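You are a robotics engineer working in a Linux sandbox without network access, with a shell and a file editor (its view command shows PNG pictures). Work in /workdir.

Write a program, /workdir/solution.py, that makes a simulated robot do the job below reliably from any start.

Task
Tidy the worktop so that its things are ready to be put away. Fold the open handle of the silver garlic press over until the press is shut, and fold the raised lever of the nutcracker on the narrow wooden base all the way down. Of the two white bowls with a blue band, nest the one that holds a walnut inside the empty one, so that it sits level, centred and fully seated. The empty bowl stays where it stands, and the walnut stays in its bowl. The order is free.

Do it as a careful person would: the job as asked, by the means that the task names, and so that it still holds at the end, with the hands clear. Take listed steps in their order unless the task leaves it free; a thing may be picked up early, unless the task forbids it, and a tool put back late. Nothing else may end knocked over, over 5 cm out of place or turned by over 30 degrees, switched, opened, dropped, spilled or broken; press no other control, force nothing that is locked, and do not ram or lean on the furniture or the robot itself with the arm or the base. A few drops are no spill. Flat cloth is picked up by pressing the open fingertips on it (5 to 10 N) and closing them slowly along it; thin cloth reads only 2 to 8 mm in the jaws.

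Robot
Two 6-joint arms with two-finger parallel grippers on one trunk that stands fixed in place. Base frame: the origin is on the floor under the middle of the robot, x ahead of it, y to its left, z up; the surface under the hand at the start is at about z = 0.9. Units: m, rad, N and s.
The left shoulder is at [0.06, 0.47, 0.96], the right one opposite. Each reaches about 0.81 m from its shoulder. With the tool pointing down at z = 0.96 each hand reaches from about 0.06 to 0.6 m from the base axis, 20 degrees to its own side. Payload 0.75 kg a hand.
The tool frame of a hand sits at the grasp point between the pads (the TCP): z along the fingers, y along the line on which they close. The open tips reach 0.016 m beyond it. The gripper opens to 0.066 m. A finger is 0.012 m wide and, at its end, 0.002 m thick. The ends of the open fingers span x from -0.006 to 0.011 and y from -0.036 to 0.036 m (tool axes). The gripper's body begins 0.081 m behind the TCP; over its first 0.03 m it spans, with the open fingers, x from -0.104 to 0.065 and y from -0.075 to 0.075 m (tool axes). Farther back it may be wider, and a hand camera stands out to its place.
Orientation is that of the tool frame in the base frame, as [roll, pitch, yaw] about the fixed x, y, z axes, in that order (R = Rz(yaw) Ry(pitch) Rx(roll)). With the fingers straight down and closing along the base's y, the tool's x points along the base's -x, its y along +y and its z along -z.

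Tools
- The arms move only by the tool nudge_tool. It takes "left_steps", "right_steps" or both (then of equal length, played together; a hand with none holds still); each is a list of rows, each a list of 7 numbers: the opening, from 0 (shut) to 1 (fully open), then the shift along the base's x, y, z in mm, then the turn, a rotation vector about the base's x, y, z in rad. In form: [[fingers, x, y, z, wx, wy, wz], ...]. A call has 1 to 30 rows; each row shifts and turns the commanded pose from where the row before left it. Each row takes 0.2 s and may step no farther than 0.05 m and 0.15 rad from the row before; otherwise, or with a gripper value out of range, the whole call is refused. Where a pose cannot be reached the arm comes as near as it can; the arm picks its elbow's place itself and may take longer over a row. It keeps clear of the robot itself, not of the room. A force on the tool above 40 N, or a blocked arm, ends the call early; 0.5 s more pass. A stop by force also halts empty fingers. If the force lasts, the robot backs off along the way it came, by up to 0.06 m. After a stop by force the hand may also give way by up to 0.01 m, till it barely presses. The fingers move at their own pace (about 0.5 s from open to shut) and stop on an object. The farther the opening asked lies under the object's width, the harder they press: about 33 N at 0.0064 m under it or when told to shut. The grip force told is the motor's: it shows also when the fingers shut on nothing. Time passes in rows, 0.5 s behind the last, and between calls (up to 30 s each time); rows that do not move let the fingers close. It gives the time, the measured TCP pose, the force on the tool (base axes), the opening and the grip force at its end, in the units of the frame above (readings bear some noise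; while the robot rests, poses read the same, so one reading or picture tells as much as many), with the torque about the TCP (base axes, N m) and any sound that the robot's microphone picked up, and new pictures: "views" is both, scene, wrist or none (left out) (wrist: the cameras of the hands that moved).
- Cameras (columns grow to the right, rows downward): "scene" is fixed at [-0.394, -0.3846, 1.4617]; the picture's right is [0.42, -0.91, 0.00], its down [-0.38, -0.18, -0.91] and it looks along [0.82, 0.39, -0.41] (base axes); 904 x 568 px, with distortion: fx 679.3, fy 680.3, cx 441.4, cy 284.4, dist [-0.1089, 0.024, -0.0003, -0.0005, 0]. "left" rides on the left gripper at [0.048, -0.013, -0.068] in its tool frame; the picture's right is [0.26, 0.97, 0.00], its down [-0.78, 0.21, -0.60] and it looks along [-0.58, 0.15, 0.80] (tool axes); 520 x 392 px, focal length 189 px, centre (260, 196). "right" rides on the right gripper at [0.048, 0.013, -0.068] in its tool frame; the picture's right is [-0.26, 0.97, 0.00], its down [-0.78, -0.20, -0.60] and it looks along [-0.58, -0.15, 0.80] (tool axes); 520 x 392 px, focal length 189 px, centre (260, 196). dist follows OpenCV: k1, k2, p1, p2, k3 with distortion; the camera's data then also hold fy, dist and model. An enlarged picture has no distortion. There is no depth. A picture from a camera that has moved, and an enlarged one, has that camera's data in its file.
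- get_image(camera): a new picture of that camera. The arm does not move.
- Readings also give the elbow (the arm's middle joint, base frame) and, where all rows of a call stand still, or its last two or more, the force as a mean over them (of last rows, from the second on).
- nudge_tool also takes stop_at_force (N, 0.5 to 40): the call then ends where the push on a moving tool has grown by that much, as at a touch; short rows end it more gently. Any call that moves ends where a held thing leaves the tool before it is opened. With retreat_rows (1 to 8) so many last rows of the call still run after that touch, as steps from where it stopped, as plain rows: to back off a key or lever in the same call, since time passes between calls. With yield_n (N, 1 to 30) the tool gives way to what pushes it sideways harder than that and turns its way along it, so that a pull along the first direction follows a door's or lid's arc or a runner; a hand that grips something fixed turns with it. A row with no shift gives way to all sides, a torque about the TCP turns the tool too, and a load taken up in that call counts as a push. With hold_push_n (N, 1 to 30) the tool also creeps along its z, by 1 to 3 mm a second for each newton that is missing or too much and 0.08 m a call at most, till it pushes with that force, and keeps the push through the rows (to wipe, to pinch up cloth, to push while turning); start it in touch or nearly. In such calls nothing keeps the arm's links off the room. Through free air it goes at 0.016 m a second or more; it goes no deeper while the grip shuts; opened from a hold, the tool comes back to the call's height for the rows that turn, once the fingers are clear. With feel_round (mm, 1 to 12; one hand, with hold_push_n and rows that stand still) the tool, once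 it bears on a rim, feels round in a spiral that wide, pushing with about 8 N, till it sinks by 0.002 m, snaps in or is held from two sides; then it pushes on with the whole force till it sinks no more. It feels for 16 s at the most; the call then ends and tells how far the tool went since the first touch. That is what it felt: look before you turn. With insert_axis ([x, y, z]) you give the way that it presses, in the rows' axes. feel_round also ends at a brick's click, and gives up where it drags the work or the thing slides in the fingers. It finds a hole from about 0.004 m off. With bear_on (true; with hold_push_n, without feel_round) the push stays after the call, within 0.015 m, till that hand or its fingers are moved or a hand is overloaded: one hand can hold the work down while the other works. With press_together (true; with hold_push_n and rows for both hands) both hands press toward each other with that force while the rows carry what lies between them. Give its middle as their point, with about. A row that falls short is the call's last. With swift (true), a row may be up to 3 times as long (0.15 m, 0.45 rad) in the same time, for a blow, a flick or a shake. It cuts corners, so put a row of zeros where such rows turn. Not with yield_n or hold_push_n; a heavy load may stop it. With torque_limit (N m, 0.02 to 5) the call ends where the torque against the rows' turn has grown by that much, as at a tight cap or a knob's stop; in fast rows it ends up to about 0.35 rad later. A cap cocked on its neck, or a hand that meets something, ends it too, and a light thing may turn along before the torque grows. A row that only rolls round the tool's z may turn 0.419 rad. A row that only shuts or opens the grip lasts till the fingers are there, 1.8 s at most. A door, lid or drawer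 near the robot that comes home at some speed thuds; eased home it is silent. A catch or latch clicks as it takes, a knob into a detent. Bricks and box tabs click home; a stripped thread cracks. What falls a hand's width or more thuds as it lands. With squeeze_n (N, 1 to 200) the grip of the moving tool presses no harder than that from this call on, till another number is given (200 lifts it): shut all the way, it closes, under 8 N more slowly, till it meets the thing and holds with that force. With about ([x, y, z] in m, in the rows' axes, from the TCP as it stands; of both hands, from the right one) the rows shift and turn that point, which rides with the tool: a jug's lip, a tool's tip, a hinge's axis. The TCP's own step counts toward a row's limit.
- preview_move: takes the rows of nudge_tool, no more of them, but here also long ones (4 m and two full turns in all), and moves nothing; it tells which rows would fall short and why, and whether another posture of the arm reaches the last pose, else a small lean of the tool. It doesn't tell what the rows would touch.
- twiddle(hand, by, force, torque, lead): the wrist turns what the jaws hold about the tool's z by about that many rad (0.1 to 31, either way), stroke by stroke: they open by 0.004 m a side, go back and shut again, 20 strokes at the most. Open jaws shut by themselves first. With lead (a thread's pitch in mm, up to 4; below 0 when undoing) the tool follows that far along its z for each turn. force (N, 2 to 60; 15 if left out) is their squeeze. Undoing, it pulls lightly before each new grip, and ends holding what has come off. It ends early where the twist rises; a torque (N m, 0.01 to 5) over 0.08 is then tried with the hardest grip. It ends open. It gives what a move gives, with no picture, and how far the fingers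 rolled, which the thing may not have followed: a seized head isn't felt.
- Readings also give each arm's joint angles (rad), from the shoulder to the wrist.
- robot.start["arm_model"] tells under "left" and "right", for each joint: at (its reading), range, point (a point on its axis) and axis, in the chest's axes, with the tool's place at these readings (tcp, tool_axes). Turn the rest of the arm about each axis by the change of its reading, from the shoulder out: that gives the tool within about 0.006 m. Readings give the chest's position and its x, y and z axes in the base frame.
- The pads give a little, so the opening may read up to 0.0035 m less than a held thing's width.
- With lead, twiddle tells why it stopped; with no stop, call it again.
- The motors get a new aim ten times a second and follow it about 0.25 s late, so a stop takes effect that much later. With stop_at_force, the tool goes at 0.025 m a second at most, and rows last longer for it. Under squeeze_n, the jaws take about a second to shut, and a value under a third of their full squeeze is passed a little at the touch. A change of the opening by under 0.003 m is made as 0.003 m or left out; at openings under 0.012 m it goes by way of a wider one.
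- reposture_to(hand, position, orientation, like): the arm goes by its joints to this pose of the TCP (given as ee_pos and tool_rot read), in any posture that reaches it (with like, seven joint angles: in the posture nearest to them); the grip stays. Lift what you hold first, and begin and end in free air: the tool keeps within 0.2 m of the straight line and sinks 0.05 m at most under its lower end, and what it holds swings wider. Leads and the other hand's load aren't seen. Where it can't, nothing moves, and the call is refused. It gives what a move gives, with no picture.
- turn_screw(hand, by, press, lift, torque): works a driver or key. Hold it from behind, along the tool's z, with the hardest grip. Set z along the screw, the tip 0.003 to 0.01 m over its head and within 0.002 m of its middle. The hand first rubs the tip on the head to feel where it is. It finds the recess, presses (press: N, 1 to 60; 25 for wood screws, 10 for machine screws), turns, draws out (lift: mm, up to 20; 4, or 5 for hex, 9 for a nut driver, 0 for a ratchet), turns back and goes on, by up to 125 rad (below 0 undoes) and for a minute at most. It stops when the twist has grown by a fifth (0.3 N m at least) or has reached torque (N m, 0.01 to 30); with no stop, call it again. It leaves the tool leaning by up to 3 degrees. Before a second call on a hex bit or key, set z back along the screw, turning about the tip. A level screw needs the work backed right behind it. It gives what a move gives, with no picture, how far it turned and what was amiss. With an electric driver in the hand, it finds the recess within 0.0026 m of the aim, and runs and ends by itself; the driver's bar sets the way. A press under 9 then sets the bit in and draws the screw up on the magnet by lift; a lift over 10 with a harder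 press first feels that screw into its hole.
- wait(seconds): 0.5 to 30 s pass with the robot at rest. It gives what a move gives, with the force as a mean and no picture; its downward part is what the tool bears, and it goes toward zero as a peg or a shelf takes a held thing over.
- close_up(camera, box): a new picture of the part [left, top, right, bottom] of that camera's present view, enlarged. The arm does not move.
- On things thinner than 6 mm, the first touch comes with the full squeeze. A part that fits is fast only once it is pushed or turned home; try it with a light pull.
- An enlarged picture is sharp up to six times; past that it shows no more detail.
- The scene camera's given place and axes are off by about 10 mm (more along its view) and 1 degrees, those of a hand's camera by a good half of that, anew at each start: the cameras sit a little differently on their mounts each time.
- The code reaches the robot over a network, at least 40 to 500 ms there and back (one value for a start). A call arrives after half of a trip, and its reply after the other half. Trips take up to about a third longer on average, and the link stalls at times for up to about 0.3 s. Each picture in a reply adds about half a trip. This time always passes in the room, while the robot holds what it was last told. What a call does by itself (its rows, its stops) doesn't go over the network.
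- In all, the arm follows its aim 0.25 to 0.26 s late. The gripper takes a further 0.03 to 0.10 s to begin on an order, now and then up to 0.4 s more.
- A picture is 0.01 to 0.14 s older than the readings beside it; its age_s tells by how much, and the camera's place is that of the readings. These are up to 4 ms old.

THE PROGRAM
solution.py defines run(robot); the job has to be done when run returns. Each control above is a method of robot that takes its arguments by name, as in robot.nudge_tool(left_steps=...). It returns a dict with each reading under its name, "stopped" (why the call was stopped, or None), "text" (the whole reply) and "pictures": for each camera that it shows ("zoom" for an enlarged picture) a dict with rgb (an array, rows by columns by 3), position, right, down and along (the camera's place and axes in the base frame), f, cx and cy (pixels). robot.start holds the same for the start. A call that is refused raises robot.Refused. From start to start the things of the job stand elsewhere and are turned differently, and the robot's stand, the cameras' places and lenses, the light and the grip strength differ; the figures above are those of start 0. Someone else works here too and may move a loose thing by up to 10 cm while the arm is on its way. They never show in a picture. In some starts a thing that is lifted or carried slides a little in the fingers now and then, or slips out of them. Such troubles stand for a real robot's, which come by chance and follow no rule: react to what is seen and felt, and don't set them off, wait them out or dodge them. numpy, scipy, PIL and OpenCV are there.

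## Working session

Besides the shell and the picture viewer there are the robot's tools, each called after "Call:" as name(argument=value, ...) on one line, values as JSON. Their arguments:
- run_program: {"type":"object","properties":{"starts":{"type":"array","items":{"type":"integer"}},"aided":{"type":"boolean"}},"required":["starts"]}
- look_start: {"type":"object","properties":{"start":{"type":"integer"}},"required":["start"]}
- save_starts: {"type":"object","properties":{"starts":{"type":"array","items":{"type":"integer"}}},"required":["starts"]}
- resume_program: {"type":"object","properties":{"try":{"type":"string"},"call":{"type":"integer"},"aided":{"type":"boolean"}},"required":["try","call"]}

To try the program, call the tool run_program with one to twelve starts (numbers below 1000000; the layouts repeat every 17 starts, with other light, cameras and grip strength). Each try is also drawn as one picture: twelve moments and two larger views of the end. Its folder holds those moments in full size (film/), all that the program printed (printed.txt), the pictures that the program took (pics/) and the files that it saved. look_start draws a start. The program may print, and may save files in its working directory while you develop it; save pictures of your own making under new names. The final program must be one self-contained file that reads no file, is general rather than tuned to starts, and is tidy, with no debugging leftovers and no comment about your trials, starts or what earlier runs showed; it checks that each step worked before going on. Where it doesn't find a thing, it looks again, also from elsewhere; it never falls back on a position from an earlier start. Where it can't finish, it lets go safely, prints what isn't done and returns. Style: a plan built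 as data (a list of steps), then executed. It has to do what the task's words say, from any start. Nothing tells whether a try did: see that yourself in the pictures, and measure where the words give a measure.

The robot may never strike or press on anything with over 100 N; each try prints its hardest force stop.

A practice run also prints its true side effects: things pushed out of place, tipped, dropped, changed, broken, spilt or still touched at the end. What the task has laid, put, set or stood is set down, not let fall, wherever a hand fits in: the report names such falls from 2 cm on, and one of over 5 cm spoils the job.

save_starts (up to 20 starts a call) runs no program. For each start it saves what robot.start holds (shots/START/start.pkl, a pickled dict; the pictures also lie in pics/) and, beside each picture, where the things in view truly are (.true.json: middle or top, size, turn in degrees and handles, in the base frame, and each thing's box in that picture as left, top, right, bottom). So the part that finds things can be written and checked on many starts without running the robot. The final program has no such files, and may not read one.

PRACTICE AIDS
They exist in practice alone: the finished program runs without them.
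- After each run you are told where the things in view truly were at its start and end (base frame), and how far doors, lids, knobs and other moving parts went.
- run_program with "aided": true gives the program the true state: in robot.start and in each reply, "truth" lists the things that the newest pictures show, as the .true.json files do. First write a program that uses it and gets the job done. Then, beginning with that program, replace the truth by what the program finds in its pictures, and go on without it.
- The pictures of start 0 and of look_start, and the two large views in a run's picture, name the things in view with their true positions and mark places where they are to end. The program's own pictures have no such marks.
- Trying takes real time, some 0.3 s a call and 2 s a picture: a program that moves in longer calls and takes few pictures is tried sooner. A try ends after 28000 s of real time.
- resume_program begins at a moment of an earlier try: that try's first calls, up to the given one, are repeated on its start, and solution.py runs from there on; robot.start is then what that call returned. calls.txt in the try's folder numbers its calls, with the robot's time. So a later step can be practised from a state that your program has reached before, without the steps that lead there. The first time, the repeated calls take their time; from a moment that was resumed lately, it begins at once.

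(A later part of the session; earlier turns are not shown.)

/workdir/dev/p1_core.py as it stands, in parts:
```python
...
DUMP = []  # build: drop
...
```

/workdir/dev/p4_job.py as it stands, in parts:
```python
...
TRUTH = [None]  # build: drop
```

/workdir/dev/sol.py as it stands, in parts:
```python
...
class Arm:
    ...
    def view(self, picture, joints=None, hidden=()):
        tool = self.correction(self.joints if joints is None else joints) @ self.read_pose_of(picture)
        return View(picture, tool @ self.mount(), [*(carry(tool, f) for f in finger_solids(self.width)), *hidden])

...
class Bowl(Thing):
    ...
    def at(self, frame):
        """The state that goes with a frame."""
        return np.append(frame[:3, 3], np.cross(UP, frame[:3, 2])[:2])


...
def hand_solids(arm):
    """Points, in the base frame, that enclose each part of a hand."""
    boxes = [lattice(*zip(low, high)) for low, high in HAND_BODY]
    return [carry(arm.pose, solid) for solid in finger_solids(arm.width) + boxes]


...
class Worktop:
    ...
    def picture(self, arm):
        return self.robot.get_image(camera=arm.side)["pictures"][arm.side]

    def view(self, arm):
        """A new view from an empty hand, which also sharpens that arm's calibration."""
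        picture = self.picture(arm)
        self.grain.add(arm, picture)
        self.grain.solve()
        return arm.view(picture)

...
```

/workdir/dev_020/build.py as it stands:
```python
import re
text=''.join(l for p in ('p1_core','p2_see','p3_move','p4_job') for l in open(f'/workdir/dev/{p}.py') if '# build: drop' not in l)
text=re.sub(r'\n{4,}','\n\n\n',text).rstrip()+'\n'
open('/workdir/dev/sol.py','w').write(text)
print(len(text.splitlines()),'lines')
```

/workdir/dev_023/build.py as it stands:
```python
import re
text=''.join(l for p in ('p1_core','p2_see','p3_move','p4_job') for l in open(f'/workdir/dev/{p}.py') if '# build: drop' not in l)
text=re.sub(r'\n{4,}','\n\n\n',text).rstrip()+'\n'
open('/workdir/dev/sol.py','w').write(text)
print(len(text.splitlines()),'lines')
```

```bash
cd /workdir && sed -n 1060,1562p dev/sol.py
```

```text
        self.grain.solve()
        return [(arm, *shot) for shot in shots]

    def survey(self):
        """Look the worktop over with both hands, from other poses each time, for the things not known."""
        if self.surveys == len(self.VARIANTS):
            raise Impasse("the worktop has been searched from all sides")
        stations = self.SURVEY + self.VARIANTS[self.surveys]
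        self.surveys += 1
        shots = [shot for arm in self.arms for shot in self.tour(arm, stations)]
        views = [arm.view(picture, joints) for arm, picture, joints in shots]
        for thing in (self.nutcracker, self.press):
            if not self.knows(thing):
                angles = np.linspace(thing.RAISED, thing.DOWN, 1 if self.surveys == 1 else 6)
                thing.state = next(iter(recognise(thing, views, *self.AREA, thing.YAWS, angles, wide=True)), None)
        if not self.knows(self.full, self.empty):
            self.tell_bowls(recognise(self.full, views, *self.AREA, *self.full.likely(), wide=True), views)
        if self.knows(self.nutcracker) and not self.all_found:
            self.fence_in()
            self.all_found = self.knows(*self.things)

    def tell_bowls(self, bowls, views):
        """Of the bowls found, one holds the walnut; one that stands raised is in the other."""
        for state in bowls:
            if Bowl.is_raised(state):
                self.full.state, self.empty.state = state, self.empty.guess(*state[:2], 0, 0)
                return
        shares = [brown_share(views, state) for state in bowls]
        self.full.state = bowls[np.argmax(shares)] if max(shares, default=0) > WALNUT_SHARE else None
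        if self.knows(self.full):
            self.empty.state = next((state for state in bowls if self.may_be(self.empty, state)), None)

    def knows(self, *things):
        return all(thing.state is not None for thing in things)

    def require(self, *things):
        if not self.knows(*things):
            self.survey()
        for thing in things:
            if thing.state is None:
                raise Setback(f"the {thing.name} is not to be seen")

    def may_be(self, thing, state):
        """False for a state at which one bowl would be mistaken for the other."""
        twin = {self.full: self.empty, self.empty: self.full}.get(thing)
        if twin is None or twin.state is None or np.linalg.norm(state[:2] - twin.state[:2]) > 0.06:
            return True
        return Bowl.is_raised(state if thing is self.full else twin.state)

    def sighting(self, thing, view):
        """The state at which a view shows a thing near where it was, or None."""
        found = recognise(thing, [view], thing.state[:2] - 0.13, thing.state[:2] + 0.13, *thing.likely())
        found = [state for state in found if self.may_be(thing, state)]
        if not found and thing is self.full and self.knows(self.empty):
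            if np.linalg.norm((thing.state - self.empty.state)[:2]) < 0.13:
                found = find_lodged(thing, view, self.empty.state)
        return next(iter(found), None)

    def look(self, thing, sights):
        """Find a thing anew from about one of these directions, and from elsewhere if it is not made out."""
        arm = min(self.arms, key=lambda arm: np.linalg.norm(thing.state[:2] - arm.shoulder[:2]))
        self.park(self.other(arm))
        poses, merits = viewpoints(arm, thing.balls()[:, :3], self.obstacles(), sights, self.balls(thing, self.empty))
        for _ in range(min(3, len(poses))):
            if thing.view is not None:
                merits -= np.linalg.norm((poses @ arm.mount())[:, :3, 3] - thing.view.origin, axis=1) < 0.05
            self.go(arm, poses[merits.argmax()])
            thing.view = self.view(arm)
            state = self.sighting(thing, thing.view)
            if state is not None:
                thing.state = state
                return
        self.park(arm)
        thing.state = None
        raise Setback(f"the {thing.name} is not where it was")

    def confirm(self, thing, view, least):
        """Make sure that a thing is still where it was: its outline and its surfaces have to show there.

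        A thing that has been found anew after a doubt gets more benefit of the next one.
        """
        state, share = refine(thing, [view], thing.state, thing.SPREAD / 4)
        moved = np.linalg.norm(thing.balls(state) - thing.balls(), axis=1).mean()
        if share * likeness(thing, view, state) < least * 0.75 ** thing.doubts or moved > 0.008:
            thing.state = next(state for state in (self.sighting(thing, view), thing.state) if state is not None)
            thing.doubts += 1
            raise Setback(f"the {thing.name} no longer shows where it was")


# ---------------------------------------------------------------- folding a handle

def plan_fold(top, thing):
    """The arm and the tool poses that lead the handle round its hinge, lying loose between the fingers.

    The fingers lean in from the side, so that one is before the handle and one behind it. The more they lean,
    the less they push the thing aside, but the lower the hand comes at the end.
    The first pose stands off from the handle, and so does the last.
    """
    angles = np.linspace(thing.state[3], thing.DOWN + thing.LET_GO, int((thing.state[3] - thing.DOWN) / 0.08) + 3)
    shares = np.linspace(0, 1, len(angles))
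    handles = np.array([thing.frames([*thing.state[:3], angle])[1] for angle in angles])
    first, last, pair, hand, radius, sense = (values[:, None] for values in grid(
        np.radians(np.arange(0, 171, 10)), np.radians(np.arange(40, 141, 10)), np.arange(len(thing.FORK_LEANS)),
        [1, -1], thing.FORK_RADII, [1, -1]))
    slants = first + (last - first) * shares - angles
    leans = np.radians([np.interp(shares, [0.4, 0.9], ends) for ends in thing.FORK_LEANS])[pair[:, 0]]
    along = -np.stack([np.cos(leans) * np.cos(slants), hand * np.sin(leans), np.cos(leans) * np.sin(slants)], -1)
    depths = np.interp(angles - thing.DOWN, [0.1, 0.35], [-0.003, 0.008])[:, None]
    ways = handles @ tool_pose(radius[..., None] * [1, 0, 0] + depths * along, along,
                               sense[..., None] * np.cross([1, 0, 0], along))
    ways = np.concatenate([ways[:, :1] @ pose([0, 0, -0.07]), ways, ways[:, -1:] @ pose([0, 0, -0.06])], 1)
    penalty = (0.15 * np.abs(slants[:, -1] - slants[:, 0]) + 0.5 * np.abs(slants[:, -1] - 1.5)
               + 10 * (np.abs(slants).max(1) > 2) - 0.5 * leans.mean(1)
               + 0.2 * (radius == thing.FORK_RADII) @ np.arange(len(thing.FORK_RADII)))
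    steps = np.linspace(0, len(angles) - 1, 7).astype(int)

    def gaps(arm, some):
        own = [clearance(arm, some[:, k + 1], thing.balls([*thing.state[:3], angles[k]]), HAND_BODY) for k in steps]
        return [np.min(own, 0)] + [clearance(arm, some[:, [0, *steps + 1, -1]], balls, hand_boxes(0.03), 0).min(1)
                                   for balls in (top.balls(thing), top.fence)]

    plan = best_way(top.arms, ways, penalty, gaps)
    if plan is None:
        raise Impasse(f"neither arm can swing the handle of the {thing.name}")
    return plan[0], ways[plan[1]]


def is_folded(top, thing):
    top.require(thing)
    across = heading(thing.state[2] + np.pi / 2)
    top.look(thing, [across - 0.8 * UP, -across - 0.8 * UP])
    return thing.state[3] < thing.DOWN + np.radians(4.5)


def fold(top, thing):
    arm, way = plan_fold(top, thing)
    top.park(top.other(arm))
    top.go(arm, way[0])
    arm.settle(way[0], 0.004)
    top.confirm(thing, top.view(arm), 0.22)
    arm.grip(thing.FORK_WIDTH + 0.02 * ramp(thing.state[3] - thing.DOWN, 0.1, 0.3))
    try:
        arm.track([way[1] @ pose([0, 0, -distance]) for distance in (0.05, 0.03, 0.015, 0)])
        arm.settle(way[1], 0.002)
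        top.confirm(thing, arm.view(top.picture(arm)), 0.06)
        arm.grip(thing.FORK_WIDTH)
        arm.track(way[2:-1])
    finally:
        arm.track([arm.pose @ pose([0, 0, -distance]) for distance in (0.01, 0.025, 0.06)])


# ---------------------------------------------------------------- nesting the bowls

SEATED = BowlWall.NEST_RISE + 0.003         # the highest rise that counts as fully seated
MOST_SEATINGS = 9                           # each one may shift the empty bowl a little
ABOVE = 0.06 * UP                           # where the hand waits over its grasp, in the bowl's axes


def rim_grasps(depth):
    """Tool poses, in a bowl's axes, that pinch its rim this deep, and how awkward each is.

    The fingers slant along the rim, with the camera on the low side.
    """
    azimuth, slant = grid(np.radians(np.arange(0, 360, 10)),
                          np.radians([-60, -50, -40, -30, -15, 15, 30, 40, 50, 60]))
    outward = heading(azimuth)
    normal = outward * np.cos(BowlWall.LEAN) - UP * np.sin(BowlWall.LEAN)
    down = -UP * np.cos(BowlWall.LEAN) - outward * np.sin(BowlWall.LEAN)
    along = down * np.cos(slant)[:, None] + np.cross(UP, outward) * np.sin(slant)[:, None]
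    pinch = 0.068 * outward + down * (depth - 0.003 * np.abs(np.sin(slant)))[:, None]
    return tool_pose(pinch - 0.008 * along, along, -np.sign(slant)[:, None] * normal), 0.6 * slant ** 2


def carry_places(start, end, balls):
    """Places of the rim's middle on a low way from start to end, lifted only over what is in between."""
    places = np.linspace(start, end, int(np.linalg.norm((end - start)[:2]) / 0.025) + 2)
    places[:, 2] = TOP + BowlWall.HEIGHT + 0.025
    wall = BowlWall().balls()
    for place in places:
        while np.any(np.linalg.norm((place + wall[:, :3])[:, None] - balls[:, :3], axis=-1)
                     - wall[:, 3:] - balls[:, 3] < 0.024):
            place[2] += 0.005
    apart = np.linalg.norm(places[:, None, :2] - places[:, :2], axis=-1)
    places[:, 2] = (places[:, 2] - 0.8 * apart).max(1)
    return places


def legs(way):
    """A way cut into moves about a bowl's width long, counted from its end."""
    return np.split(way, range(len(way) - 7, 0, -7)[::-1])


def plan_carry(top, start, goal, arms, grasps, awkward):
    """The best of these arms and grasps, and the bowl's poses from its start pose to above the goal; or None."""
    places = carry_places(start[:3, 3], goal, top.balls(top.full))
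    choice, swing = grid(np.arange(len(grasps)), np.radians(np.arange(-90, 91, 15)))
    shares = np.concatenate([[0, 0], np.linspace(0, 1, len(places)), [1, 1]])
    bowls = pose(np.vstack([places[:2], places, goal, goal + 0.05 * UP]), turn(np.outer(swing, shares)[..., None] * UP))
    bowls[:, :2] = start @ pose(ABOVE), start
    penalty = awkward[choice] + 0.02 * np.abs(swing) / (np.linalg.norm(goal - start[:3, 3]) / 2 + 0.01)
    kinds = [(top.balls(top.full, top.empty), hand_boxes(0.035)), (top.balls(top.full), HAND_BODY),
             (top.fence, hand_boxes(0.035))]
    plan = best_way(arms, bowls @ grasps[choice, None], penalty,
                    lambda arm, some: [clearance(arm, some, *kind).min(1) for kind in kinds])
    return plan and (plan[0], grasps[choice[plan[1]]], bowls[plan[1], 2:-2])


def plan_pick(top, start, goal):
    """A carry with any grasp but on the low side of a tilted bowl. Over the other bowl's rim it is a shallow one."""
    close_over_rim = 0.009 < start[2, 3] - TOP - BowlWall.HEIGHT < 0.03
    grasps, awkward = rim_grasps(0.004 if close_over_rim else 0.007)
    high = (start @ grasps)[:, 2, 3] > start[2, 3] - 0.008
    return plan_carry(top, start, goal, top.arms, grasps[high], awkward[high])


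def plan_seating(top, start, goal):
    """A carry into the empty bowl, and a post clear of it from which the other hand sees that bowl well; or None."""
    plan = plan_pick(top, start, goal)
    if plan is None:
        return None
    arm, grasp, way = plan
    seated = pose(goal, way[-1][:3, :3]) @ grasp
    swept = arm_balls(arm, np.array([start @ pose(ABOVE) @ grasp, *way[::-2] @ grasp, seated]))
    points = np.vstack([circle(BowlWall.RADIUS, rise, 12) + goal for rise in (-0.035, 0, 0.07)])
    screens = np.vstack([arm_balls(arm, seated), top.balls(top.full, top.empty)])
    posts, merits = viewpoints(top.other(arm), points, np.vstack([top.obstacles(), swept]), ALL_ROUND, screens)
    return (*plan, posts[merits.argmax()]) if len(posts) else None


def plan_relay(top, start, goal):
    """A carry to a free spot from which the bowl can go on into the empty one."""
    for spot in top.free_spots(start[:3, 3], goal, goal)[:24:2]:
        plan = plan_seating(top, pose(spot), goal) and plan_pick(top, start, spot)
        if plan:
            return plan
    raise Impasse("neither arm can bring the bowl with the walnut to the empty one")


def see_stack(top, view):
    """The rise of the one bowl in the other, and its tilt. Both bowls' states are set by it."""
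    full, empty = top.full.state, top.empty.state
    start = np.array([*full[:2], empty[2], np.clip(full[2] - empty[2], 0.019, 0.028), *full[3:]])
    state, share = refine(Stack(), [view], start)
    if share < 0.65:
        raise Setback("the one bowl does not show centred in the other")
    top.empty.state = np.append(state[:3], [0, 0])
    top.full.state = np.append(state[:3] + state[3] * UP, state[4:])
    return state[3], np.linalg.norm(state[4:])


class Carry:
    """One hand carries the bowl with the walnut by its rim, while the other watches it go into the empty one."""

    LOOSE = 0.028       # the opening round the rim

    def __init__(self, top, arm, grasp, way, post=None):
        self.top, self.arm, self.grasp, self.way, self.post = top, arm, grasp, way, post
        self.watcher = top.other(arm)
        self.origin = top.full.frames(top.full.state)[0]
        self.seat = top.empty.state[:3] + BowlWall.NEST_RISE * UP
        self.borne = True

    @property
    def holding(self):
        return self.arm.opening == 0 and self.arm.width > 0.002

    @property
    def bowl(self):
        return self.arm.pose @ np.linalg.inv(self.grasp)

    # the watching hand

    def post_watcher(self):
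        self.top.go(self.watcher, self.post)
        self.see_empty_bowl(self.top.view(self.watcher), height_spread=0.003)

    def watcher_view(self):
        view = self.watcher.view(self.top.picture(self.watcher), hidden=hand_solids(self.arm))
        return view

    def see_empty_bowl(self, view, height_spread=1e-6):
        """Place the empty bowl by what shows of it past the other."""
        top = self.top
        wall = carry(top.full.frames(top.full.state)[0], BowlWall.HULL)
        if np.linalg.norm((top.full.state - top.empty.state)[:2]) < BowlWall.RADIUS:
            wall = wall[wall[:, 2] > top.empty.state[2]]
        view = View(view.picture, view.camera, [*view.hidden, wall])
        state, share = refine(top.empty, [view], top.empty.state, [0.005, 0.005, height_spread, 0.001, 0.001])
        if share < 0.5:
            top.empty.state = top.sighting(top.empty, view)
            raise Setback("the empty bowl no longer shows where it was")
        top.empty.state, self.seat = np.append(state[:3], [0, 0]), state[:3] + BowlWall.NEST_RISE * UP

    def see_held_bowl(self, view):
        """Correct the grasp by where the bowl hangs. False if it is not made out."""
        full, expected = self.top.full, self.bowl
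        state, share = refine(full, [view], full.at(expected))
        if share < 0.75:
            state, share = max((state, share), refine(full, [view], full.at(expected), 2 * full.SPREAD, FAR_REACHES),
                               key=lambda fit: fit[1])
        if share > 0.6:
            full.state = state
            tilt = np.cross(expected[:3, 2], full.frames(state)[0][:3, 2])
            self.grasp = np.linalg.inv(pose(state[:3], turn(tilt) @ expected[:3, :3])) @ self.arm.pose
        return share > 0.6

    def watch(self):
        view, apart = self.watcher_view(), np.linalg.norm((self.bowl[:3, 3] - self.seat)[:2])
        seen = apart < 0.13 and self.see_held_bowl(view)
        self.see_empty_bowl(view)
        if apart < 0.02 and not seen:
            raise Setback("the bowl does not show where the hand should hold it")

    # the carrying hand

    def approach(self):
        above = self.origin @ pose(ABOVE) @ self.grasp
        self.top.park(self.watcher)
        self.top.go(self.arm, above)
        self.arm.settle(above, 0.004)

    def pick(self):
        top, arm = self.top, self.arm
        descent = self.origin @ pose(np.outer([0.04, 0.025, 0.01, 0], UP)) @ self.grasp
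        top.confirm(top.full, top.view(arm), 0.18)
        arm.grip(self.LOOSE)
        arm.track(descent[:2])
        top.confirm(top.full, arm.view(top.picture(arm)), 0.16)
        arm.track(descent[2:])
        self.lift(self.origin)

    def lift(self, bowl):
        """Pinch the rim of the bowl, which stands between the fingers at this pose, and raise it a little."""
        self.arm.settle(bowl @ self.grasp, 0.002)
        self.arm.grip(0)
        if not 0.002 < self.arm.width < 0.012:
            raise Setback("the fingers did not close on the bowl's rim")
        for height in (0.009, 0.02):
            self.move(shifted(bowl, height * UP))

    def move(self, *bowls):
        self.borne = False
        self.arm.glide(np.array(bowls) @ self.grasp)
        if not self.holding:
            raise Setback("the bowl has slipped out of the fingers")
        self.top.full.state = self.top.full.at(self.bowl)

    def set_down(self, height):
        """Sink in small steps until the bowl is borne, as it should be with its rim at this height, and open."""
        stalls = 0
        for _ in range(14):
            before = self.bowl[2, 3]
            self.arm.nudge(-0.004 * UP)
            stalls = stalls + 1 if before - self.bowl[2, 3] < 0.0012 else 0
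            if self.bowl[2, 3] < height - 0.003 or (stalls >= 2 and self.bowl[2, 3] < height + 0.014):
                break
        self.top.full.state, self.borne = self.top.full.at(self.bowl), True
        self.arm.nudge(0.003 * min(stalls, 3) * UP)
        self.arm.grip(self.LOOSE)

    def bring_to_seat(self):
        for leg in legs(self.way):
            self.move(*leg)
            self.watch()

    def lower_into_seat(self):
        """Set the bowl into the other. While it rides high, turn it to where the rises so far put its fit."""
        top, axes = self.top, self.way[-1][:3, :3]
        twists = np.radians(np.arange(-30, 30.1, 0.5))
        ease = self.arm.ease(pose(self.seat, turn(np.outer(twists, UP)) @ axes) @ self.grasp)
        strain = 2 * np.abs(twists) - ease + 100 * (ease < 0)
        misfit = np.zeros(len(twists))
        self.hover(axes, (0.06, 0.045, 0.032, 0.022))
        grasp = self.grasp
        while True:
            self.set_down(self.seat[2])
            top.seatings += 1
            rise, _ = see_stack(top, self.watcher_view())
            if rise < SEATED or top.seatings >= MOST_SEATINGS:
                return
            twist = step_between(pose(axes=axes), self.bowl)[1][2]
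            misfit = 0.6 * misfit + ((Stack.rise_at(twists - twist) - rise) / 0.001) ** 2
            self.grasp = grasp
            self.lift(pose(top.empty.state[:3] + max(rise, 0.023) * UP, turn(twist * UP) @ axes))
            self.hover(turn(twists[np.argmin(misfit + strain)] * UP) @ axes, (0.038, 0.03, 0.022))

    def hover(self, axes, heights):
        for height in heights:
            self.move(pose(self.seat + height * UP, axes))
            self.watch()

    def stand(self, way):
        """Carry the bowl along a way and set it down on the worktop at its end."""
        spot = pose([*way[-1][:2, 3], TOP + BowlWall.HEIGHT], way[-1][:3, :3])
        for leg in [*legs(way), [shifted(spot, 0.012 * UP)]]:
            self.move(*leg)
        self.set_down(spot[2, 3])

    def set_aside(self):
        """Stand the held bowl on a free spot near where it came from, unless it is deep in the other already."""
        top, place = self.top, self.bowl[:3, 3]
        if np.linalg.norm(place - self.seat) < 0.042:
            return self.set_down(self.seat[2])
        top.park(self.watcher)
        self.grasp = pose(axes=turn(step_between(pose(), self.bowl)[1][2] * UP)) @ self.grasp
        for spot in top.free_spots(self.origin[:3, 3])[:30]:
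            plan = plan_carry(top, pose(place), spot, [self.arm], self.grasp[None], np.zeros(1))
            if plan:
                return self.stand(plan[2])
        self.stand(pose(carry_places(place, self.origin[:3, 3], top.balls(top.full))))

    def let_go(self):
        """Set the bowl down if it still hangs, and draw the open fingers up along its wall."""
        for _ in range(ATTEMPTS):
            if self.holding and not self.borne:
                with suppress(Setback):
                    self.set_aside()
        if not self.borne:
            self.top.full.state = self.top.full.guess(*self.bowl[:2, 3], 0, BowlWall.NEST_RISE)
        self.arm.grip(max(self.arm.width, self.LOOSE))
        outward = unit((self.arm.pose - self.bowl)[:3, 3] * [1, 1, 0])
        self.arm.track([shifted(self.arm.pose, height * (UP + 0.2 * outward)) for height in (0.01, 0.025, 0.05)])


def is_nested(top):
    """Whether the one bowl sits level and deep in the other, which also makes it centred."""
    top.require(top.full, top.empty)
    top.look(top.full, ALL_ROUND)
    if not 0.009 < top.full.state[2] - top.empty.state[2] < 0.033 or np.linalg.norm(top.full.state[3:]) > 0.35:
        return False
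    rise, tilt = see_stack(top, top.full.view)
    return rise < SEATED + 0.001 and tilt < np.radians(4)


def nest(top):
    if top.seatings >= MOST_SEATINGS:
        raise Impasse("the one bowl does not sink fully into the other")
    start, goal = top.full.frames(top.full.state)[0], top.empty.state[:3] + BowlWall.NEST_RISE * UP
    direct = plan_seating(top, start, goal)
    job = Carry(top, *(direct or plan_relay(top, start, goal)))
    job.approach()
    if direct:
        job.post_watcher()
    try:
        job.pick()
        if direct:
            job.bring_to_seat()
            job.lower_into_seat()
        else:
            job.stand(job.way)
    finally:
        job.let_go()


def shows_walnut(top):
    top.require(top.full)
    return top.full.view is not None and brown_share([top.full.view], top.full.state) > WALNUT_SHARE


# ---------------------------------------------------------------- the plan

Step = namedtuple("Step", "goal holds act")
ROUNDS, ATTEMPTS = 2, 4


def make_plan(top):
    """The job as a list of steps: what has to hold, how to see whether it does, and how to bring it about."""
    return [
        Step("finding the things", partial(top.knows, *top.things), top.survey),
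        Step("folding the nutcracker's lever down",
             partial(is_folded, top, top.nutcracker), partial(fold, top, top.nutcracker)),
        Step("shutting the garlic press", partial(is_folded, top, top.press), partial(fold, top, top.press)),
        Step("nesting the bowls", partial(is_nested, top), partial(nest, top)),
        Step("seeing the walnut in its bowl", partial(shows_walnut, top), partial(top.look, top.full, [-UP])),
    ]


def carry_out(step, setbacks):
    """Act until the step's goal is seen to hold, or the attempts are used up."""
    for attempt in range(ATTEMPTS + 1):
        try:
            if step.holds():
                return True
            if attempt < ATTEMPTS:
                step.act()
        except setbacks as setback:
            print(f"Setback in {step.goal}: {setback}")
            if isinstance(setback, Impasse):
                break
    return False


def run(robot):
    top = Worktop(robot)
    setbacks = (Setback, robot.Refused)
    steps = make_plan(top)
    for _ in range(ROUNDS):
        steps = [step for step in steps if not carry_out(step, setbacks)]
    parking = [Step(f"taking the {arm.side} hand away", partial(top.is_parked, arm), partial(top.park, arm))
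               for arm in top.arms]
    steps += [step for step in parking if not carry_out(step, setbacks)]
    for step in steps:
        print(f"Not done: {step.goal}")
```

```bash
cd /workdir && grep -n -A5 "def watcher_view" dev/p4_job.py; grep -n "build: drop" dev/p*.py | cut -c1-170
```

```text
382:    def watcher_view(self):
383-        view = self.watcher.view(self.top.picture(self.watcher), hidden=hand_solids(self.arm))
384-        DUMP.append(("watch", self.top.full.name, view, self.top.full.at(self.bowl), self.top.empty.state.copy(), TRUTH[0]))  # build: drop
385-        return view
386-
387-    def see_empty_bowl(self, view, height_spread=1e-6):
dev/p1_core.py:21:LOGGER = [print]  # build: drop
dev/p1_core.py:22:def log(*words): LOGGER[0](*words)  # build: drop
dev/p1_core.py:23:DUMP = []  # build: drop
dev/p2_see.py:1:from p1_core import *  # build: drop
dev/p2_see.py:307:            if share > 0.4: log(f"   {thing.name} score {score:.2f} share {share:.2f} support {support:.2f}", state)  # build: drop
dev/p2_see.py:319:    log(f"   lodged {share:.2f} {likeness(bowl, view, state):.2f}", state)  # build: drop
dev/p2_see.py:331:    log("   walnut", bowl[:3], max(shares))  # build: drop
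dev/p3_move.py:1:from p2_see import *  # build: drop
dev/p3_move.py:130:                INFO[:] = np.r_[ease[best[1]], free[:, merits.argmax()]],  # build: drop
dev/p3_move.py:132:INFO = []  # build: drop
dev/p4_job.py:1:from p3_move import *  # build: drop
dev/p4_job.py:167:            DUMP.append(("look", thing.name, thing.view, thing.state, TRUTH[0]))  # build: drop
dev/p4_job.py:181:        DUMP.append(("confirm", thing.name, view, thing.state.copy(), least, TRUTH[0]))  # build: drop
dev/p4_job.py:184:        log("confirm", thing.name, f"share {share * likeness(thing, view, state):.2f} moved {moved * 1000:.1f}")  # build: drop
dev/p4_job.py:233:    log("angle", thing.name, np.degrees(thing.state[3]))  # build: drop
dev/p4_job.py:239:    log(arm.side, way[1][:3, 2], way[-2][:3, 2], INFO)  # build: drop
dev/p4_job.py:308:    if plan: INFO.append(np.r_[choice[plan[1]], np.degrees(swing[plan[1]])])  # build: drop
dev/p4_job.py:348:    log("stack", state[:3], f"rise {state[3] * 1000:.1f} share {share:.2f}", np.degrees(state[4:]))  # build: drop
dev/p4_job.py:384:        DUMP.append(("watch", self.top.full.name, view, self.top.full.at(self.bowl), self.top.empty.state.copy(), TRUTH[0]))  # build: drop
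dev/p4_job.py:395:        log("   empty", state[:3], f"{share:.2f} rel", (top.full.state - state)[:3] * 1000, np.degrees(top.full.state[3:]))  # build: drop
dev/p4_job.py:408:        log("watch", (state - full.at(expected))[:3] * 1000, f"{share:.2f} w {self.arm.width}")  # build: drop
dev/p4_job.py:444:        log("width", self.arm.width)  # build: drop
dev/p4_job.py:492:            log("twist", np.degrees([twist, twists[np.argmin(misfit + strain)]]))  # build: drop
dev/p4_job.py:551:    log(job.arm.side, INFO)  # build: drop
dev/p4_job.py:599:            log("SETBACK", setback)  # build: drop
dev/p4_job.py:616:TRUTH = [None]  # build: drop
```

```bash
cd /workdir && python3 - <<'E'
s=open('dev/p4_job.py').read()
old='''        view = self.watcher.view(self.top.picture(self.watcher), hidden=hand_solids(self.arm))
        DUMP.append(("watch", self.top.full.name, view, self.top.full.at(self.bowl), self.top.empty.state.copy(), TRUTH[0]))  # build: drop
        return view
'''
new='''        view = self.watcher.view(self.top.picture(self.watcher), hidden=hand_solids(self.arm))  # build: drop
        DUMP.append(("watch", self.top.full.name, view, self.top.full.at(self.bowl), self.top.empty.state.copy(), TRUTH[0]))  # build: drop
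        return view  # build: drop
        return self.watcher.view(self.top.picture(self.watcher), hidden=hand_solids(self.arm))
'''
assert old in s
open('dev/p4_job.py','w').write(s.replace(old,new))
E
python3 dev/build.py && cp dev/sol.py solution.py && python3 -c "
import ast,re
src=open('solution.py').read()
t=ast.parse(src)
names=[n.name for n in ast.walk(t) if isinstance(n,(ast.FunctionDef,ast.ClassDef))]
names+= [x.id for n in ast.walk(t) if isinstance(n,ast.Assign) for tg in n.targets for x in ast.walk(tg) if isinstance(x,ast.Name) and x.id.isupper()]
for n in sorted(set(names)):
    if len(re.findall(r'\b'+n+r'\b',src))<2: print('unused',n)
import solution
"; cp -r dev dev_029
```

```text
1561 lines
unused run
```

Call:
run_program(starts=[204,205,206,207,208,209,210,211,212])

```text
start 204: the program ran to its end; ended at 388 s after 215 calls; force stops 0; side effects: none; picture: runs/031_start204/film.png
truly, at the start (base frame, m): garlic press handle middle [0.351, -0.066, 0.966], turned to 150.0 degrees (shut 0.0, open 150.0); nutcracker lever middle [0.569, -0.37, 1.105], turned to -79.9 degrees (shut -80.0, open 7.0); bowl middle [0.287, -0.305, 0.935], turned -90.0 degrees; walnut middle [0.286, -0.316, 0.918], turned -91.0 degrees; lever nutcracker middle [0.491, -0.37, 0.936], turned -90.0 degrees; coffee mill crank middle [0.61, -0.602, 1.103], turned to 0.0 degrees (shut 0.0, open 360.0); orange half middle [0.576, 0.522, 0.931], turned -50.0 degrees; small beech board middle [0.576, 0.57, 0.906], turned -87.0 degrees; orange half middle [0.576, 0.618, 0.931], turned -90.0 degrees; coffee mill middle [0.68, -0.59, 0.99], turned -80.0 degrees
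truly, at the end (base frame, m): garlic press handle middle [0.351, 0.065, 0.931], turned to -0.0 degrees (shut 0.0, open 150.0); nutcracker lever middle [0.45, -0.37, 0.945], turned to 7.0 degrees (shut -80.0, open 7.0); bowl middle [0.619, -0.102, 0.954], turned -33.0 degrees; lever nutcracker middle [0.491, -0.37, 0.936], turned -90.0 degrees; coffee mill crank middle [0.61, -0.602, 1.103], turned to 0.0 degrees (shut 0.0, open 360.0); coffee mill middle [0.68, -0.59, 0.99], turned -80.0 degrees
truly, parts that move: garlic press handle turns from 0 (shut) to 150 (open) degrees: 150 at the start, -0 to 150 on the way, -0 at the end; nutcracker lever turns from -80 (shut) to 7 (open) degrees: -79.9 at the start, -79.9 to 7 on the way, 7 at the end; coffee mill crank turns from 0 (shut) to 360 (open) degrees: 0 at the start, 0 to 0 on the way, 0 at the end; citrus press lever turns from -75 (shut) to 8 (open) degrees: -74.9 at the start, -74.9 to -74.9 on the way, -74.9 at the end; coffee mill drawer slides from 0 (shut) to 75 (open) mm: 0 at the start, 0 to 0 on the way, 0 at the end; top linen drawer slides from 0 (shut) to 400 (open) mm: 0 at the start, 0 to 0 on the way, 0 at the end

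start 205: the program ran to its end; ended at 389 s after 165 calls; force stops 0; side effects: none; picture: runs/031_start205/film.png
truly, at the start (base frame, m): garlic press handle middle [0.49, -0.012, 0.966], turned to 150.0 degrees (shut 0.0, open 150.0); nutcracker lever middle [0.708, -0.316, 1.105], turned to -79.9 degrees (shut -80.0, open 7.0); bowl middle [0.427, -0.251, 0.935], turned -90.0 degrees; walnut middle [0.426, -0.262, 0.918], turned -91.0 degrees; coffee mill crank middle [0.71, -0.502, 1.103], turned to 0.0 degrees (shut 0.0, open 360.0); lever nutcracker middle [0.63, -0.316, 0.936], turned -90.0 degrees
truly, at the end (base frame, m): garlic press handle middle [0.491, 0.119, 0.931], turned to -0.0 degrees (shut 0.0, open 150.0); nutcracker lever middle [0.589, -0.316, 0.945], turned to 7.0 degrees (shut -80.0, open 7.0); bowl middle [0.664, -0.141, 0.954], turned -104.0 degrees; coffee mill crank middle [0.71, -0.502, 1.103], turned to 0.0 degrees (shut 0.0, open 360.0); lever nutcracker middle [0.63, -0.316, 0.936], turned -90.0 degrees
truly, parts that move: garlic press handle turns from 0 (shut) to 150 (open) degrees: 150 at the start, -0 to 150 on the way, -0 at the end; nutcracker lever turns from -80 (shut) to 7 (open) degrees: -79.9 at the start, -79.9 to 7 on the way, 7 at the end; coffee mill crank turns from 0 (shut) to 360 (open) degrees: 0 at the start, 0 to 0 on the way, 0 at the end; top linen drawer slides from 0 (shut) to 400 (open) mm: 0 at the start, 0 to 0 on the way, 0 at the end; coffee mill drawer slides from 0 (shut) to 75 (open) mm: 0 at the start, 0 to 0 on the way, 0 at the end; kitchen scale tare button slides from 0 (shut) to 2 (open) mm: -0 at the start, -0 to -0 on the way, -0 at the end; pepper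 mill top turns from 0 (shut) to 360 (open) degrees: -0 at the start, -0 to -0 on the way, -0 at the end; salt mill top turns from 0 (shut) to 360 (open) degrees: -0 at the start, -0 to -0 on the way, -0 at the end

start 206: the program ran to its end; ended at 322 s after 169 calls; force stops 0; side effects: none; picture: runs/031_start206/film.png
truly, at the start (base frame, m): garlic press handle middle [0.44, 0.047, 0.966], turned to 150.0 degrees (shut 0.0, open 150.0); nutcracker lever middle [0.658, -0.257, 1.105], turned to -79.9 degrees (shut -80.0, open 7.0); bowl middle [0.377, -0.192, 0.935], turned -90.0 degrees; coffee mill crank middle [0.66, -0.452, 1.103], turned to 0.0 degrees (shut 0.0, open 360.0); walnut middle [0.376, -0.203, 0.918], turned -91.0 degrees; garlic press middle [0.44, 0.192, 0.914], turned -90.0 degrees; sponge middle [0.48, -0.78, 0.916]; lever nutcracker middle [0.58, -0.257, 0.936], turned -90.0 degrees
truly, at the end (base frame, m): garlic press handle middle [0.438, 0.178, 0.931], turned to -0.0 degrees (shut 0.0, open 150.0); nutcracker lever middle [0.539, -0.257, 0.945], turned to 7.0 degrees (shut -80.0, open 7.0); bowl middle [0.659, -0.04, 0.953], turned -86.0 degrees; coffee mill crank middle [0.66, -0.452, 1.103], turned to 0.0 degrees (shut 0.0, open 360.0); garlic press middle [0.437, 0.192, 0.914], turned -86.0 degrees; lever nutcracker middle [0.58, -0.257, 0.936], turned -90.0 degrees; sponge middle [0.48, -0.78, 0.916]; kitchen scale tare button middle [0.614, -0.695, 0.919], slid to -0.0 (shut 0.0, open 0.002)
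truly, parts that move: garlic press handle turns from 0 (shut) to 150 (open) degrees: 150 at the start, -0 to 150 on the way, -0 at the end; nutcracker lever turns from -80 (shut) to 7 (open) degrees: -79.9 at the start, -79.9 to 7 on the way, 7 at the end; coffee mill crank turns from 0 (shut) to 360 (open) degrees: 0 at the start, 0 to 0 on the way, 0 at the end; top linen drawer slides from 0 (shut) to 400 (open) mm: 0 at the start, 0 to 0 on the way, 0 at the end; coffee mill drawer slides from 0 (shut) to 75 (open) mm: 0 at the start, 0 to 0 on the way, 0 at the end; kitchen scale tare button slides from 0 (shut) to 2 (open) mm: -0 at the start, -0 to -0 on the way, -0 at the end; pepper mill top turns from 0 (shut) to 360 (open) degrees: -0 at the start, -0 to -0 on the way, -0 at the end

start 207: the program ran to its end; ended at 368 s after 212 calls; force stops 0; side effects: none; picture: runs/031_start207/film.png
truly, at the start (base frame, m): garlic press handle middle [0.39, 0.0, 0.966], turned to 150.0 degrees (shut 0.0, open 150.0); nutcracker lever middle [0.608, -0.304, 1.105], turned to -79.9 degrees (shut -80.0, open 7.0); bowl middle [0.327, -0.239, 0.935], turned -90.0 degrees; coffee mill crank middle [0.61, -0.502, 1.103], turned to 0.0 degrees (shut 0.0, open 360.0); walnut middle [0.326, -0.25, 0.918], turned -91.0 degrees; lever nutcracker middle [0.53, -0.304, 0.936], turned -90.0 degrees; orange half middle [0.615, 0.588, 0.931], turned -50.0 degrees; coffee mill middle [0.68, -0.49, 0.99], turned -80.0 degrees; garlic press middle [0.39, 0.145, 0.914], turned -90.0 degrees; small beech board middle [0.615, 0.636, 0.906], turned -87.0 degrees; coffee mill drawer middle [0.67, -0.492, 0.929], slid to 0.0 (shut 0.0, open 0.075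); orange half middle [0.615, 0.684, 0.931], turned -90.0 degrees
truly, at the end (base frame, m): garlic press handle middle [0.389, 0.131, 0.931], turned to -0.0 degrees (shut 0.0, open 150.0); nutcracker lever middle [0.489, -0.304, 0.945], turned to 7.0 degrees (shut -80.0, open 7.0); bowl middle [0.508, 0.038, 0.953], turned -107.0 degrees; coffee mill crank middle [0.61, -0.502, 1.103], turned to 0.0 degrees (shut 0.0, open 360.0); lever nutcracker middle [0.53, -0.304, 0.936], turned -90.0 degrees; garlic press middle [0.388, 0.145, 0.914], turned -88.0 degrees; coffee mill middle [0.68, -0.49, 0.99], turned -80.0 degrees; coffee mill drawer middle [0.67, -0.492, 0.929], slid to 0.0 (shut 0.0, open 0.075)
truly, parts that move: garlic press handle turns from 0 (shut) to 150 (open) degrees: 150 at the start, -0 to 150 on the way, -0 at the end; nutcracker lever turns from -80 (shut) to 7 (open) degrees: -79.9 at the start, -79.9 to 7 on the way, 7 at the end; coffee mill crank turns from 0 (shut) to 360 (open) degrees: 0 at the start, 0 to 0 on the way, 0 at the end; coffee mill drawer slides from 0 (shut) to 75 (open) mm: 0 at the start, 0 to 0 on the way, 0 at the end; pepper mill top turns from 0 (shut) to 360 (open) degrees: -0 at the start, -0 to -0 on the way, -0 at the end; citrus press lever turns from -75 (shut) to 8 (open) degrees: -74.9 at the start, -74.9 to -74.9 on the way, -74.9 at the end

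start 208: the program ran to its end; ended at 433 s after 216 calls; force stops 0; side effects: none; picture: runs/031_start208/film.png
truly, at the start (base frame, m): garlic press handle middle [0.44, 0.027, 0.966], turned to 150.0 degrees (shut 0.0, open 150.0); nutcracker lever middle [0.658, -0.277, 1.105], turned to -79.9 degrees (shut -80.0, open 7.0); bowl middle [0.377, -0.212, 0.935], turned -90.0 degrees; walnut middle [0.376, -0.223, 0.918], turned -91.0 degrees; coffee mill crank middle [0.66, -0.452, 1.103], turned to 0.0 degrees (shut 0.0, open 360.0); lever nutcracker middle [0.58, -0.277, 0.936], turned -90.0 degrees; garlic press middle [0.44, 0.172, 0.914], turned -90.0 degrees; sponge middle [0.48, -0.78, 0.916]
truly, at the end (base frame, m): garlic press handle middle [0.44, 0.158, 0.931], turned to -0.0 degrees (shut 0.0, open 150.0); nutcracker lever middle [0.539, -0.277, 0.945], turned to 7.0 degrees (shut -80.0, open 7.0); bowl middle [0.633, -0.107, 0.953], turned -80.0 degrees; coffee mill crank middle [0.66, -0.452, 1.103], turned to 0.0 degrees (shut 0.0, open 360.0); garlic press middle [0.439, 0.172, 0.914], turned -89.0 degrees; lever nutcracker middle [0.58, -0.277, 0.936], turned -90.0 degrees; sponge middle [0.48, -0.78, 0.916]
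truly, parts that move: garlic press handle turns from 0 (shut) to 150 (open) degrees: 150 at the start, -0 to 150 on the way, -0 at the end; nutcracker lever turns from -80 (shut) to 7 (open) degrees: -79.9 at the start, -79.9 to 7 on the way, 7 at the end; coffee mill crank turns from 0 (shut) to 360 (open) degrees: 0 at the start, 0 to 0 on the way, 0 at the end; top linen drawer slides from 0 (shut) to 400 (open) mm: 0 at the start, 0 to 0 on the way, 0 at the end; coffee mill drawer slides from 0 (shut) to 75 (open) mm: 0 at the start, 0 to 0 on the way, 0 at the end; pepper mill top turns from 0 (shut) to 360 (open) degrees: -0 at the start, -0 to -0 on the way, -0 at the end

start 209: the program ran to its end; ended at 347 s after 185 calls; force stops 0; side effects: none; picture: runs/031_start209/film.png
truly, at the start (base frame, m): garlic press handle middle [0.39, 0.077, 0.966], turned to 150.0 degrees (shut 0.0, open 150.0); nutcracker lever middle [0.608, -0.227, 1.105], turned to -79.9 degrees (shut -80.0, open 7.0); bowl middle [0.327, -0.162, 0.935], turned -90.0 degrees; bowl top [0.5, -0.008, 0.904], turned -162.0 degrees; coffee mill crank middle [0.61, -0.402, 1.103], turned to 0.0 degrees (shut 0.0, open 360.0); garlic press middle [0.39, 0.222, 0.914], turned -90.0 degrees; sponge middle [0.43, -0.73, 0.916]; walnut middle [0.326, -0.173, 0.918], turned -91.0 degrees; kitchen scale tare button middle [0.564, -0.645, 0.919], slid to -0.0 (shut 0.0, open 0.002); lever nutcracker middle [0.53, -0.227, 0.936], turned -90.0 degrees; coffee mill middle [0.68, -0.39, 0.99], turned -80.0 degrees; orange half middle [0.615, 0.665, 0.931], turned -50.0 degrees; coffee mill drawer middle [0.67, -0.392, 0.929], slid to 0.0 (shut 0.0, open 0.075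); kitchen scale middle [0.65, -0.59, 0.909], turned -90.0 degrees
truly, at the end (base frame, m): garlic press handle middle [0.389, 0.209, 0.931], turned to -0.0 degrees (shut 0.0, open 150.0); nutcracker lever middle [0.489, -0.227, 0.945], turned to 7.0 degrees (shut -80.0, open 7.0); bowl middle [0.501, -0.009, 0.953], turned -76.0 degrees; coffee mill crank middle [0.61, -0.402, 1.103], turned to 0.0 degrees (shut 0.0, open 360.0); garlic press middle [0.388, 0.222, 0.914], turned -88.0 degrees; sponge middle [0.43, -0.73, 0.916]; kitchen scale tare button middle [0.564, -0.645, 0.919], slid to -0.0 (shut 0.0, open 0.002); lever nutcracker middle [0.53, -0.227, 0.936], turned -90.0 degrees; coffee mill middle [0.68, -0.39, 0.99], turned -80.0 degrees; coffee mill drawer middle [0.67, -0.392, 0.929], slid to 0.0 (shut 0.0, open 0.075); kitchen scale middle [0.65, -0.59, 0.909], turned -90.0 degrees
truly, parts that move: garlic press handle turns from 0 (shut) to 150 (open) degrees: 150 at the start, -0 to 150 on the way, -0 at the end; nutcracker lever turns from -80 (shut) to 7 (open) degrees: -79.9 at the start, -79.9 to 7 on the way, 7 at the end; coffee mill crank turns from 0 (shut) to 360 (open) degrees: 0 at the start, 0 to 0 on the way, 0 at the end; kitchen scale tare button slides from 0 (shut) to 2 (open) mm: -0 at the start, -0 to -0 on the way, -0 at the end; coffee mill drawer slides from 0 (shut) to 75 (open) mm: 0 at the start, 0 to 0 on the way, 0 at the end; pepper mill top turns from 0 (shut) to 360 (open) degrees: -0 at the start, -0 to -0 on the way, -0 at the end

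start 210: the program ran to its end; ended at 372 s after 194 calls; force stops 0; side effects: none; picture: runs/031_start210/film.png
truly, at the start (base frame, m): garlic press handle middle [0.44, 0.155, 0.966], turned to 150.0 degrees (shut 0.0, open 150.0); nutcracker lever middle [0.658, -0.149, 1.105], turned to -79.9 degrees (shut -80.0, open 7.0); bowl middle [0.377, -0.084, 0.935], turned -90.0 degrees; garlic press middle [0.44, 0.3, 0.914], turned -90.0 degrees; sponge middle [0.48, -0.68, 0.916]; coffee mill crank middle [0.66, -0.352, 1.103], turned to 0.0 degrees (shut 0.0, open 360.0); kitchen scale tare button middle [0.614, -0.595, 0.919], slid to -0.0 (shut 0.0, open 0.002)
truly, at the end (base frame, m): garlic press handle middle [0.439, 0.286, 0.931], turned to -0.0 degrees (shut 0.0, open 150.0); nutcracker lever middle [0.539, -0.149, 0.945], turned to 7.0 degrees (shut -80.0, open 7.0); bowl middle [0.598, 0.139, 0.954], turned -78.0 degrees; garlic press middle [0.439, 0.3, 0.914], turned -89.0 degrees; sponge middle [0.48, -0.68, 0.916]; coffee mill crank middle [0.66, -0.352, 1.103], turned to 0.0 degrees (shut 0.0, open 360.0); kitchen scale tare button middle [0.614, -0.595, 0.919], slid to -0.0 (shut 0.0, open 0.002)
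truly, parts that move: garlic press handle turns from 0 (shut) to 150 (open) degrees: 150 at the start, -0 to 150 on the way, -0 at the end; nutcracker lever turns from -80 (shut) to 7 (open) degrees: -79.9 at the start, -79.9 to 7 on the way, 7 at the end; coffee mill crank turns from 0 (shut) to 360 (open) degrees: 0 at the start, 0 to 0 on the way, 0 at the end; kitchen scale tare button slides from 0 (shut) to 2 (open) mm: -0 at the start, -0 to -0 on the way, -0 at the end; top linen drawer slides from 0 (shut) to 400 (open) mm: 0 at the start, 0 to 0 on the way, 0 at the end; coffee mill drawer slides from 0 (shut) to 75 (open) mm: 0 at the start, 0 to 0 on the way, 0 at the end; pepper mill top turns from 0 (shut) to 360 (open) degrees: -0 at the start, -0 to -0 on the way, -0 at the end; salt mill top turns from 0 (shut) to 360 (open) degrees: -0 at the start, -0 to -0 on the way, -0 at the end

start 211: the program ran to its end; ended at 418 s after 215 calls; force stops 0; side effects: none; picture: runs/031_start211/film.png
truly, at the start (base frame, m): garlic press handle middle [0.44, 0.077, 0.966], turned to 150.0 degrees (shut 0.0, open 150.0); nutcracker lever middle [0.658, -0.227, 1.105], turned to -79.9 degrees (shut -80.0, open 7.0); bowl middle [0.377, -0.162, 0.935], turned -90.0 degrees; coffee mill crank middle [0.66, -0.402, 1.103], turned to 0.0 degrees (shut 0.0, open 360.0); garlic press middle [0.44, 0.222, 0.914], turned -90.0 degrees; walnut middle [0.376, -0.173, 0.918], turned -91.0 degrees; sponge middle [0.48, -0.73, 0.916]; kitchen scale tare button middle [0.614, -0.645, 0.919], slid to -0.0 (shut 0.0, open 0.002); lever nutcracker middle [0.58, -0.227, 0.936], turned -90.0 degrees
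truly, at the end (base frame, m): garlic press handle middle [0.44, 0.208, 0.931], turned to -0.0 degrees (shut 0.0, open 150.0); nutcracker lever middle [0.539, -0.227, 0.945], turned to 7.0 degrees (shut -80.0, open 7.0); bowl middle [0.637, 0.129, 0.953], turned -85.0 degrees; coffee mill crank middle [0.66, -0.402, 1.103], turned to 0.0 degrees (shut 0.0, open 360.0); garlic press middle [0.44, 0.222, 0.914], turned -90.0 degrees; sponge middle [0.48, -0.73, 0.916]; kitchen scale tare button middle [0.614, -0.645, 0.919], slid to -0.0 (shut 0.0, open 0.002); lever nutcracker middle [0.58, -0.227, 0.936], turned -90.0 degrees
truly, parts that move: garlic press handle turns from 0 (shut) to 150 (open) degrees: 150 at the start, -0 to 150 on the way, -0 at the end; nutcracker lever turns from -80 (shut) to 7 (open) degrees: -79.9 at the start, -79.9 to 7 on the way, 7 at the end; coffee mill crank turns from 0 (shut) to 360 (open) degrees: 0 at the start, 0 to 0 on the way, 0 at the end; kitchen scale tare button slides from 0 (shut) to 2 (open) mm: -0 at the start, -0 to -0 on the way, -0 at the end; top linen drawer slides from 0 (shut) to 400 (open) mm: 0 at the start, 0 to 0 on the way, 0 at the end; coffee mill drawer slides from 0 (shut) to 75 (open) mm: 0 at the start, 0 to 0 on the way, 0 at the end; pepper mill top turns from 0 (shut) to 360 (open) degrees: -0 at the start, -0 to -0 on the way, -0 at the end; salt mill top turns from 0 (shut) to 360 (open) degrees: -0 at the start, -0 to -0 on the way, -0 at the end

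start 212: the program ran to its end; ended at 381 s after 167 calls; force stops 0; side effects: none; picture: runs/031_start212/film.png
truly, at the start (base frame, m): garlic press handle middle [0.39, 0.084, 0.966], turned to 150.0 degrees (shut 0.0, open 150.0); nutcracker lever middle [0.608, -0.22, 1.105], turned to -79.9 degrees (shut -80.0, open 7.0); bowl middle [0.327, -0.155, 0.935], turned -90.0 degrees; bowl top [0.509, -0.024, 0.904], turned 123.0 degrees; coffee mill crank middle [0.61, -0.402, 1.103], turned to 0.0 degrees (shut 0.0, open 360.0); garlic press middle [0.39, 0.229, 0.914], turned -90.0 degrees; sponge middle [0.43, -0.73, 0.916]; walnut middle [0.326, -0.166, 0.918], turned -91.0 degrees; kitchen scale tare button middle [0.564, -0.645, 0.919], slid to -0.0 (shut 0.0, open 0.002); lever nutcracker middle [0.53, -0.22, 0.936], turned -90.0 degrees; coffee mill middle [0.68, -0.39, 0.99], turned -80.0 degrees; orange half middle [0.615, 0.672, 0.931], turned -50.0 degrees; coffee mill drawer middle [0.67, -0.392, 0.929], slid to 0.0 (shut 0.0, open 0.075); kitchen scale middle [0.65, -0.59, 0.909], turned -90.0 degrees
truly, at the end (base frame, m): garlic press handle middle [0.391, 0.216, 0.931], turned to -0.0 degrees (shut 0.0, open 150.0); nutcracker lever middle [0.489, -0.22, 0.945], turned to 7.0 degrees (shut -80.0, open 7.0); bowl middle [0.51, -0.023, 0.953], turned -84.0 degrees; coffee mill crank middle [0.61, -0.402, 1.103], turned to 0.0 degrees (shut 0.0, open 360.0); garlic press middle [0.391, 0.229, 0.914], turned -91.0 degrees; sponge middle [0.43, -0.73, 0.916]; kitchen scale tare button middle [0.564, -0.645, 0.919], slid to -0.0 (shut 0.0, open 0.002); lever nutcracker middle [0.53, -0.22, 0.936], turned -90.0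 degrees; coffee mill middle [0.68, -0.39, 0.99], turned -80.0 degrees; coffee mill drawer middle [0.67, -0.392, 0.929], slid to 0.0 (shut 0.0, open 0.075); kitchen scale middle [0.65, -0.59, 0.909], turned -90.0 degrees
truly, parts that move: garlic press handle turns from 0 (shut) to 150 (open) degrees: 150 at the start, -0 to 150 on the way, -0 at the end; nutcracker lever turns from -80 (shut) to 7 (open) degrees: -79.9 at the start, -79.9 to 7 on the way, 7 at the end; coffee mill crank turns from 0 (shut) to 360 (open) degrees: 0 at the start, 0 to 0 on the way, 0 at the end; kitchen scale tare button slides from 0 (shut) to 2 (open) mm: -0 at the start, -0 to -0 on the way, -0 at the end; coffee mill drawer slides from 0 (shut) to 75 (open) mm: 0 at the start, 0 to 0 on the way, 0 at the end; top linen drawer slides from 0 (shut) to 400 (open) mm: 0 at the start, 0 to 0 on the way, 0 at the end; pepper mill top turns from 0 (shut) to 360 (open) degrees: -0 at the start, -0 to -0 on the way, -0 at the end
```

```bash
cd /workdir; for d in runs/031_start*; do echo "== $d"; cat $d/printed.txt; done; grep -n -A6 "^E" dev/plans.py | head -20
```

```text
== runs/031_start204
== runs/031_start205
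== runs/031_start206
== runs/031_start207
== runs/031_start208
== runs/031_start209
== runs/031_start210
== runs/031_start211
== runs/031_start212
5:E=[(.631,-.101),(.669,-.145),(.655,-.052),(.511,.035),(.64,-.103),(.509,-.003),(.592,.149),(.651,.14),(.51,-.02),(.64,.06),(.57,-.06),(.61,-.11),(.575,.15),(.52,.02),(.61,.145),(.569,.036),(.687,.086)]
6-def world(k):
7-    class R: start=pickle.load(open(f'/workdir/shots/{k}/start.pkl','rb'))
8-    T=json.load(open(f'/workdir/shots/{k}/pics/000_scene.true.json'))['things']; B=np.array([t for t in T if t['name']=='bowl' and 'centre' in t][0]['centre'][:2])
9-    top=Worktop(R); top.full.state=np.r_[B,.971,0,0]; top.empty.state=np.r_[E[k],.971,0,0]
10-    top.nutcracker.state=np.r_[B+[.306,-.065],np.pi,Nutcracker.RAISED]; top.press.state=np.r_[B+[.063,.3],np.pi/2,Press.RAISED]
11-    top.fence_in()
```

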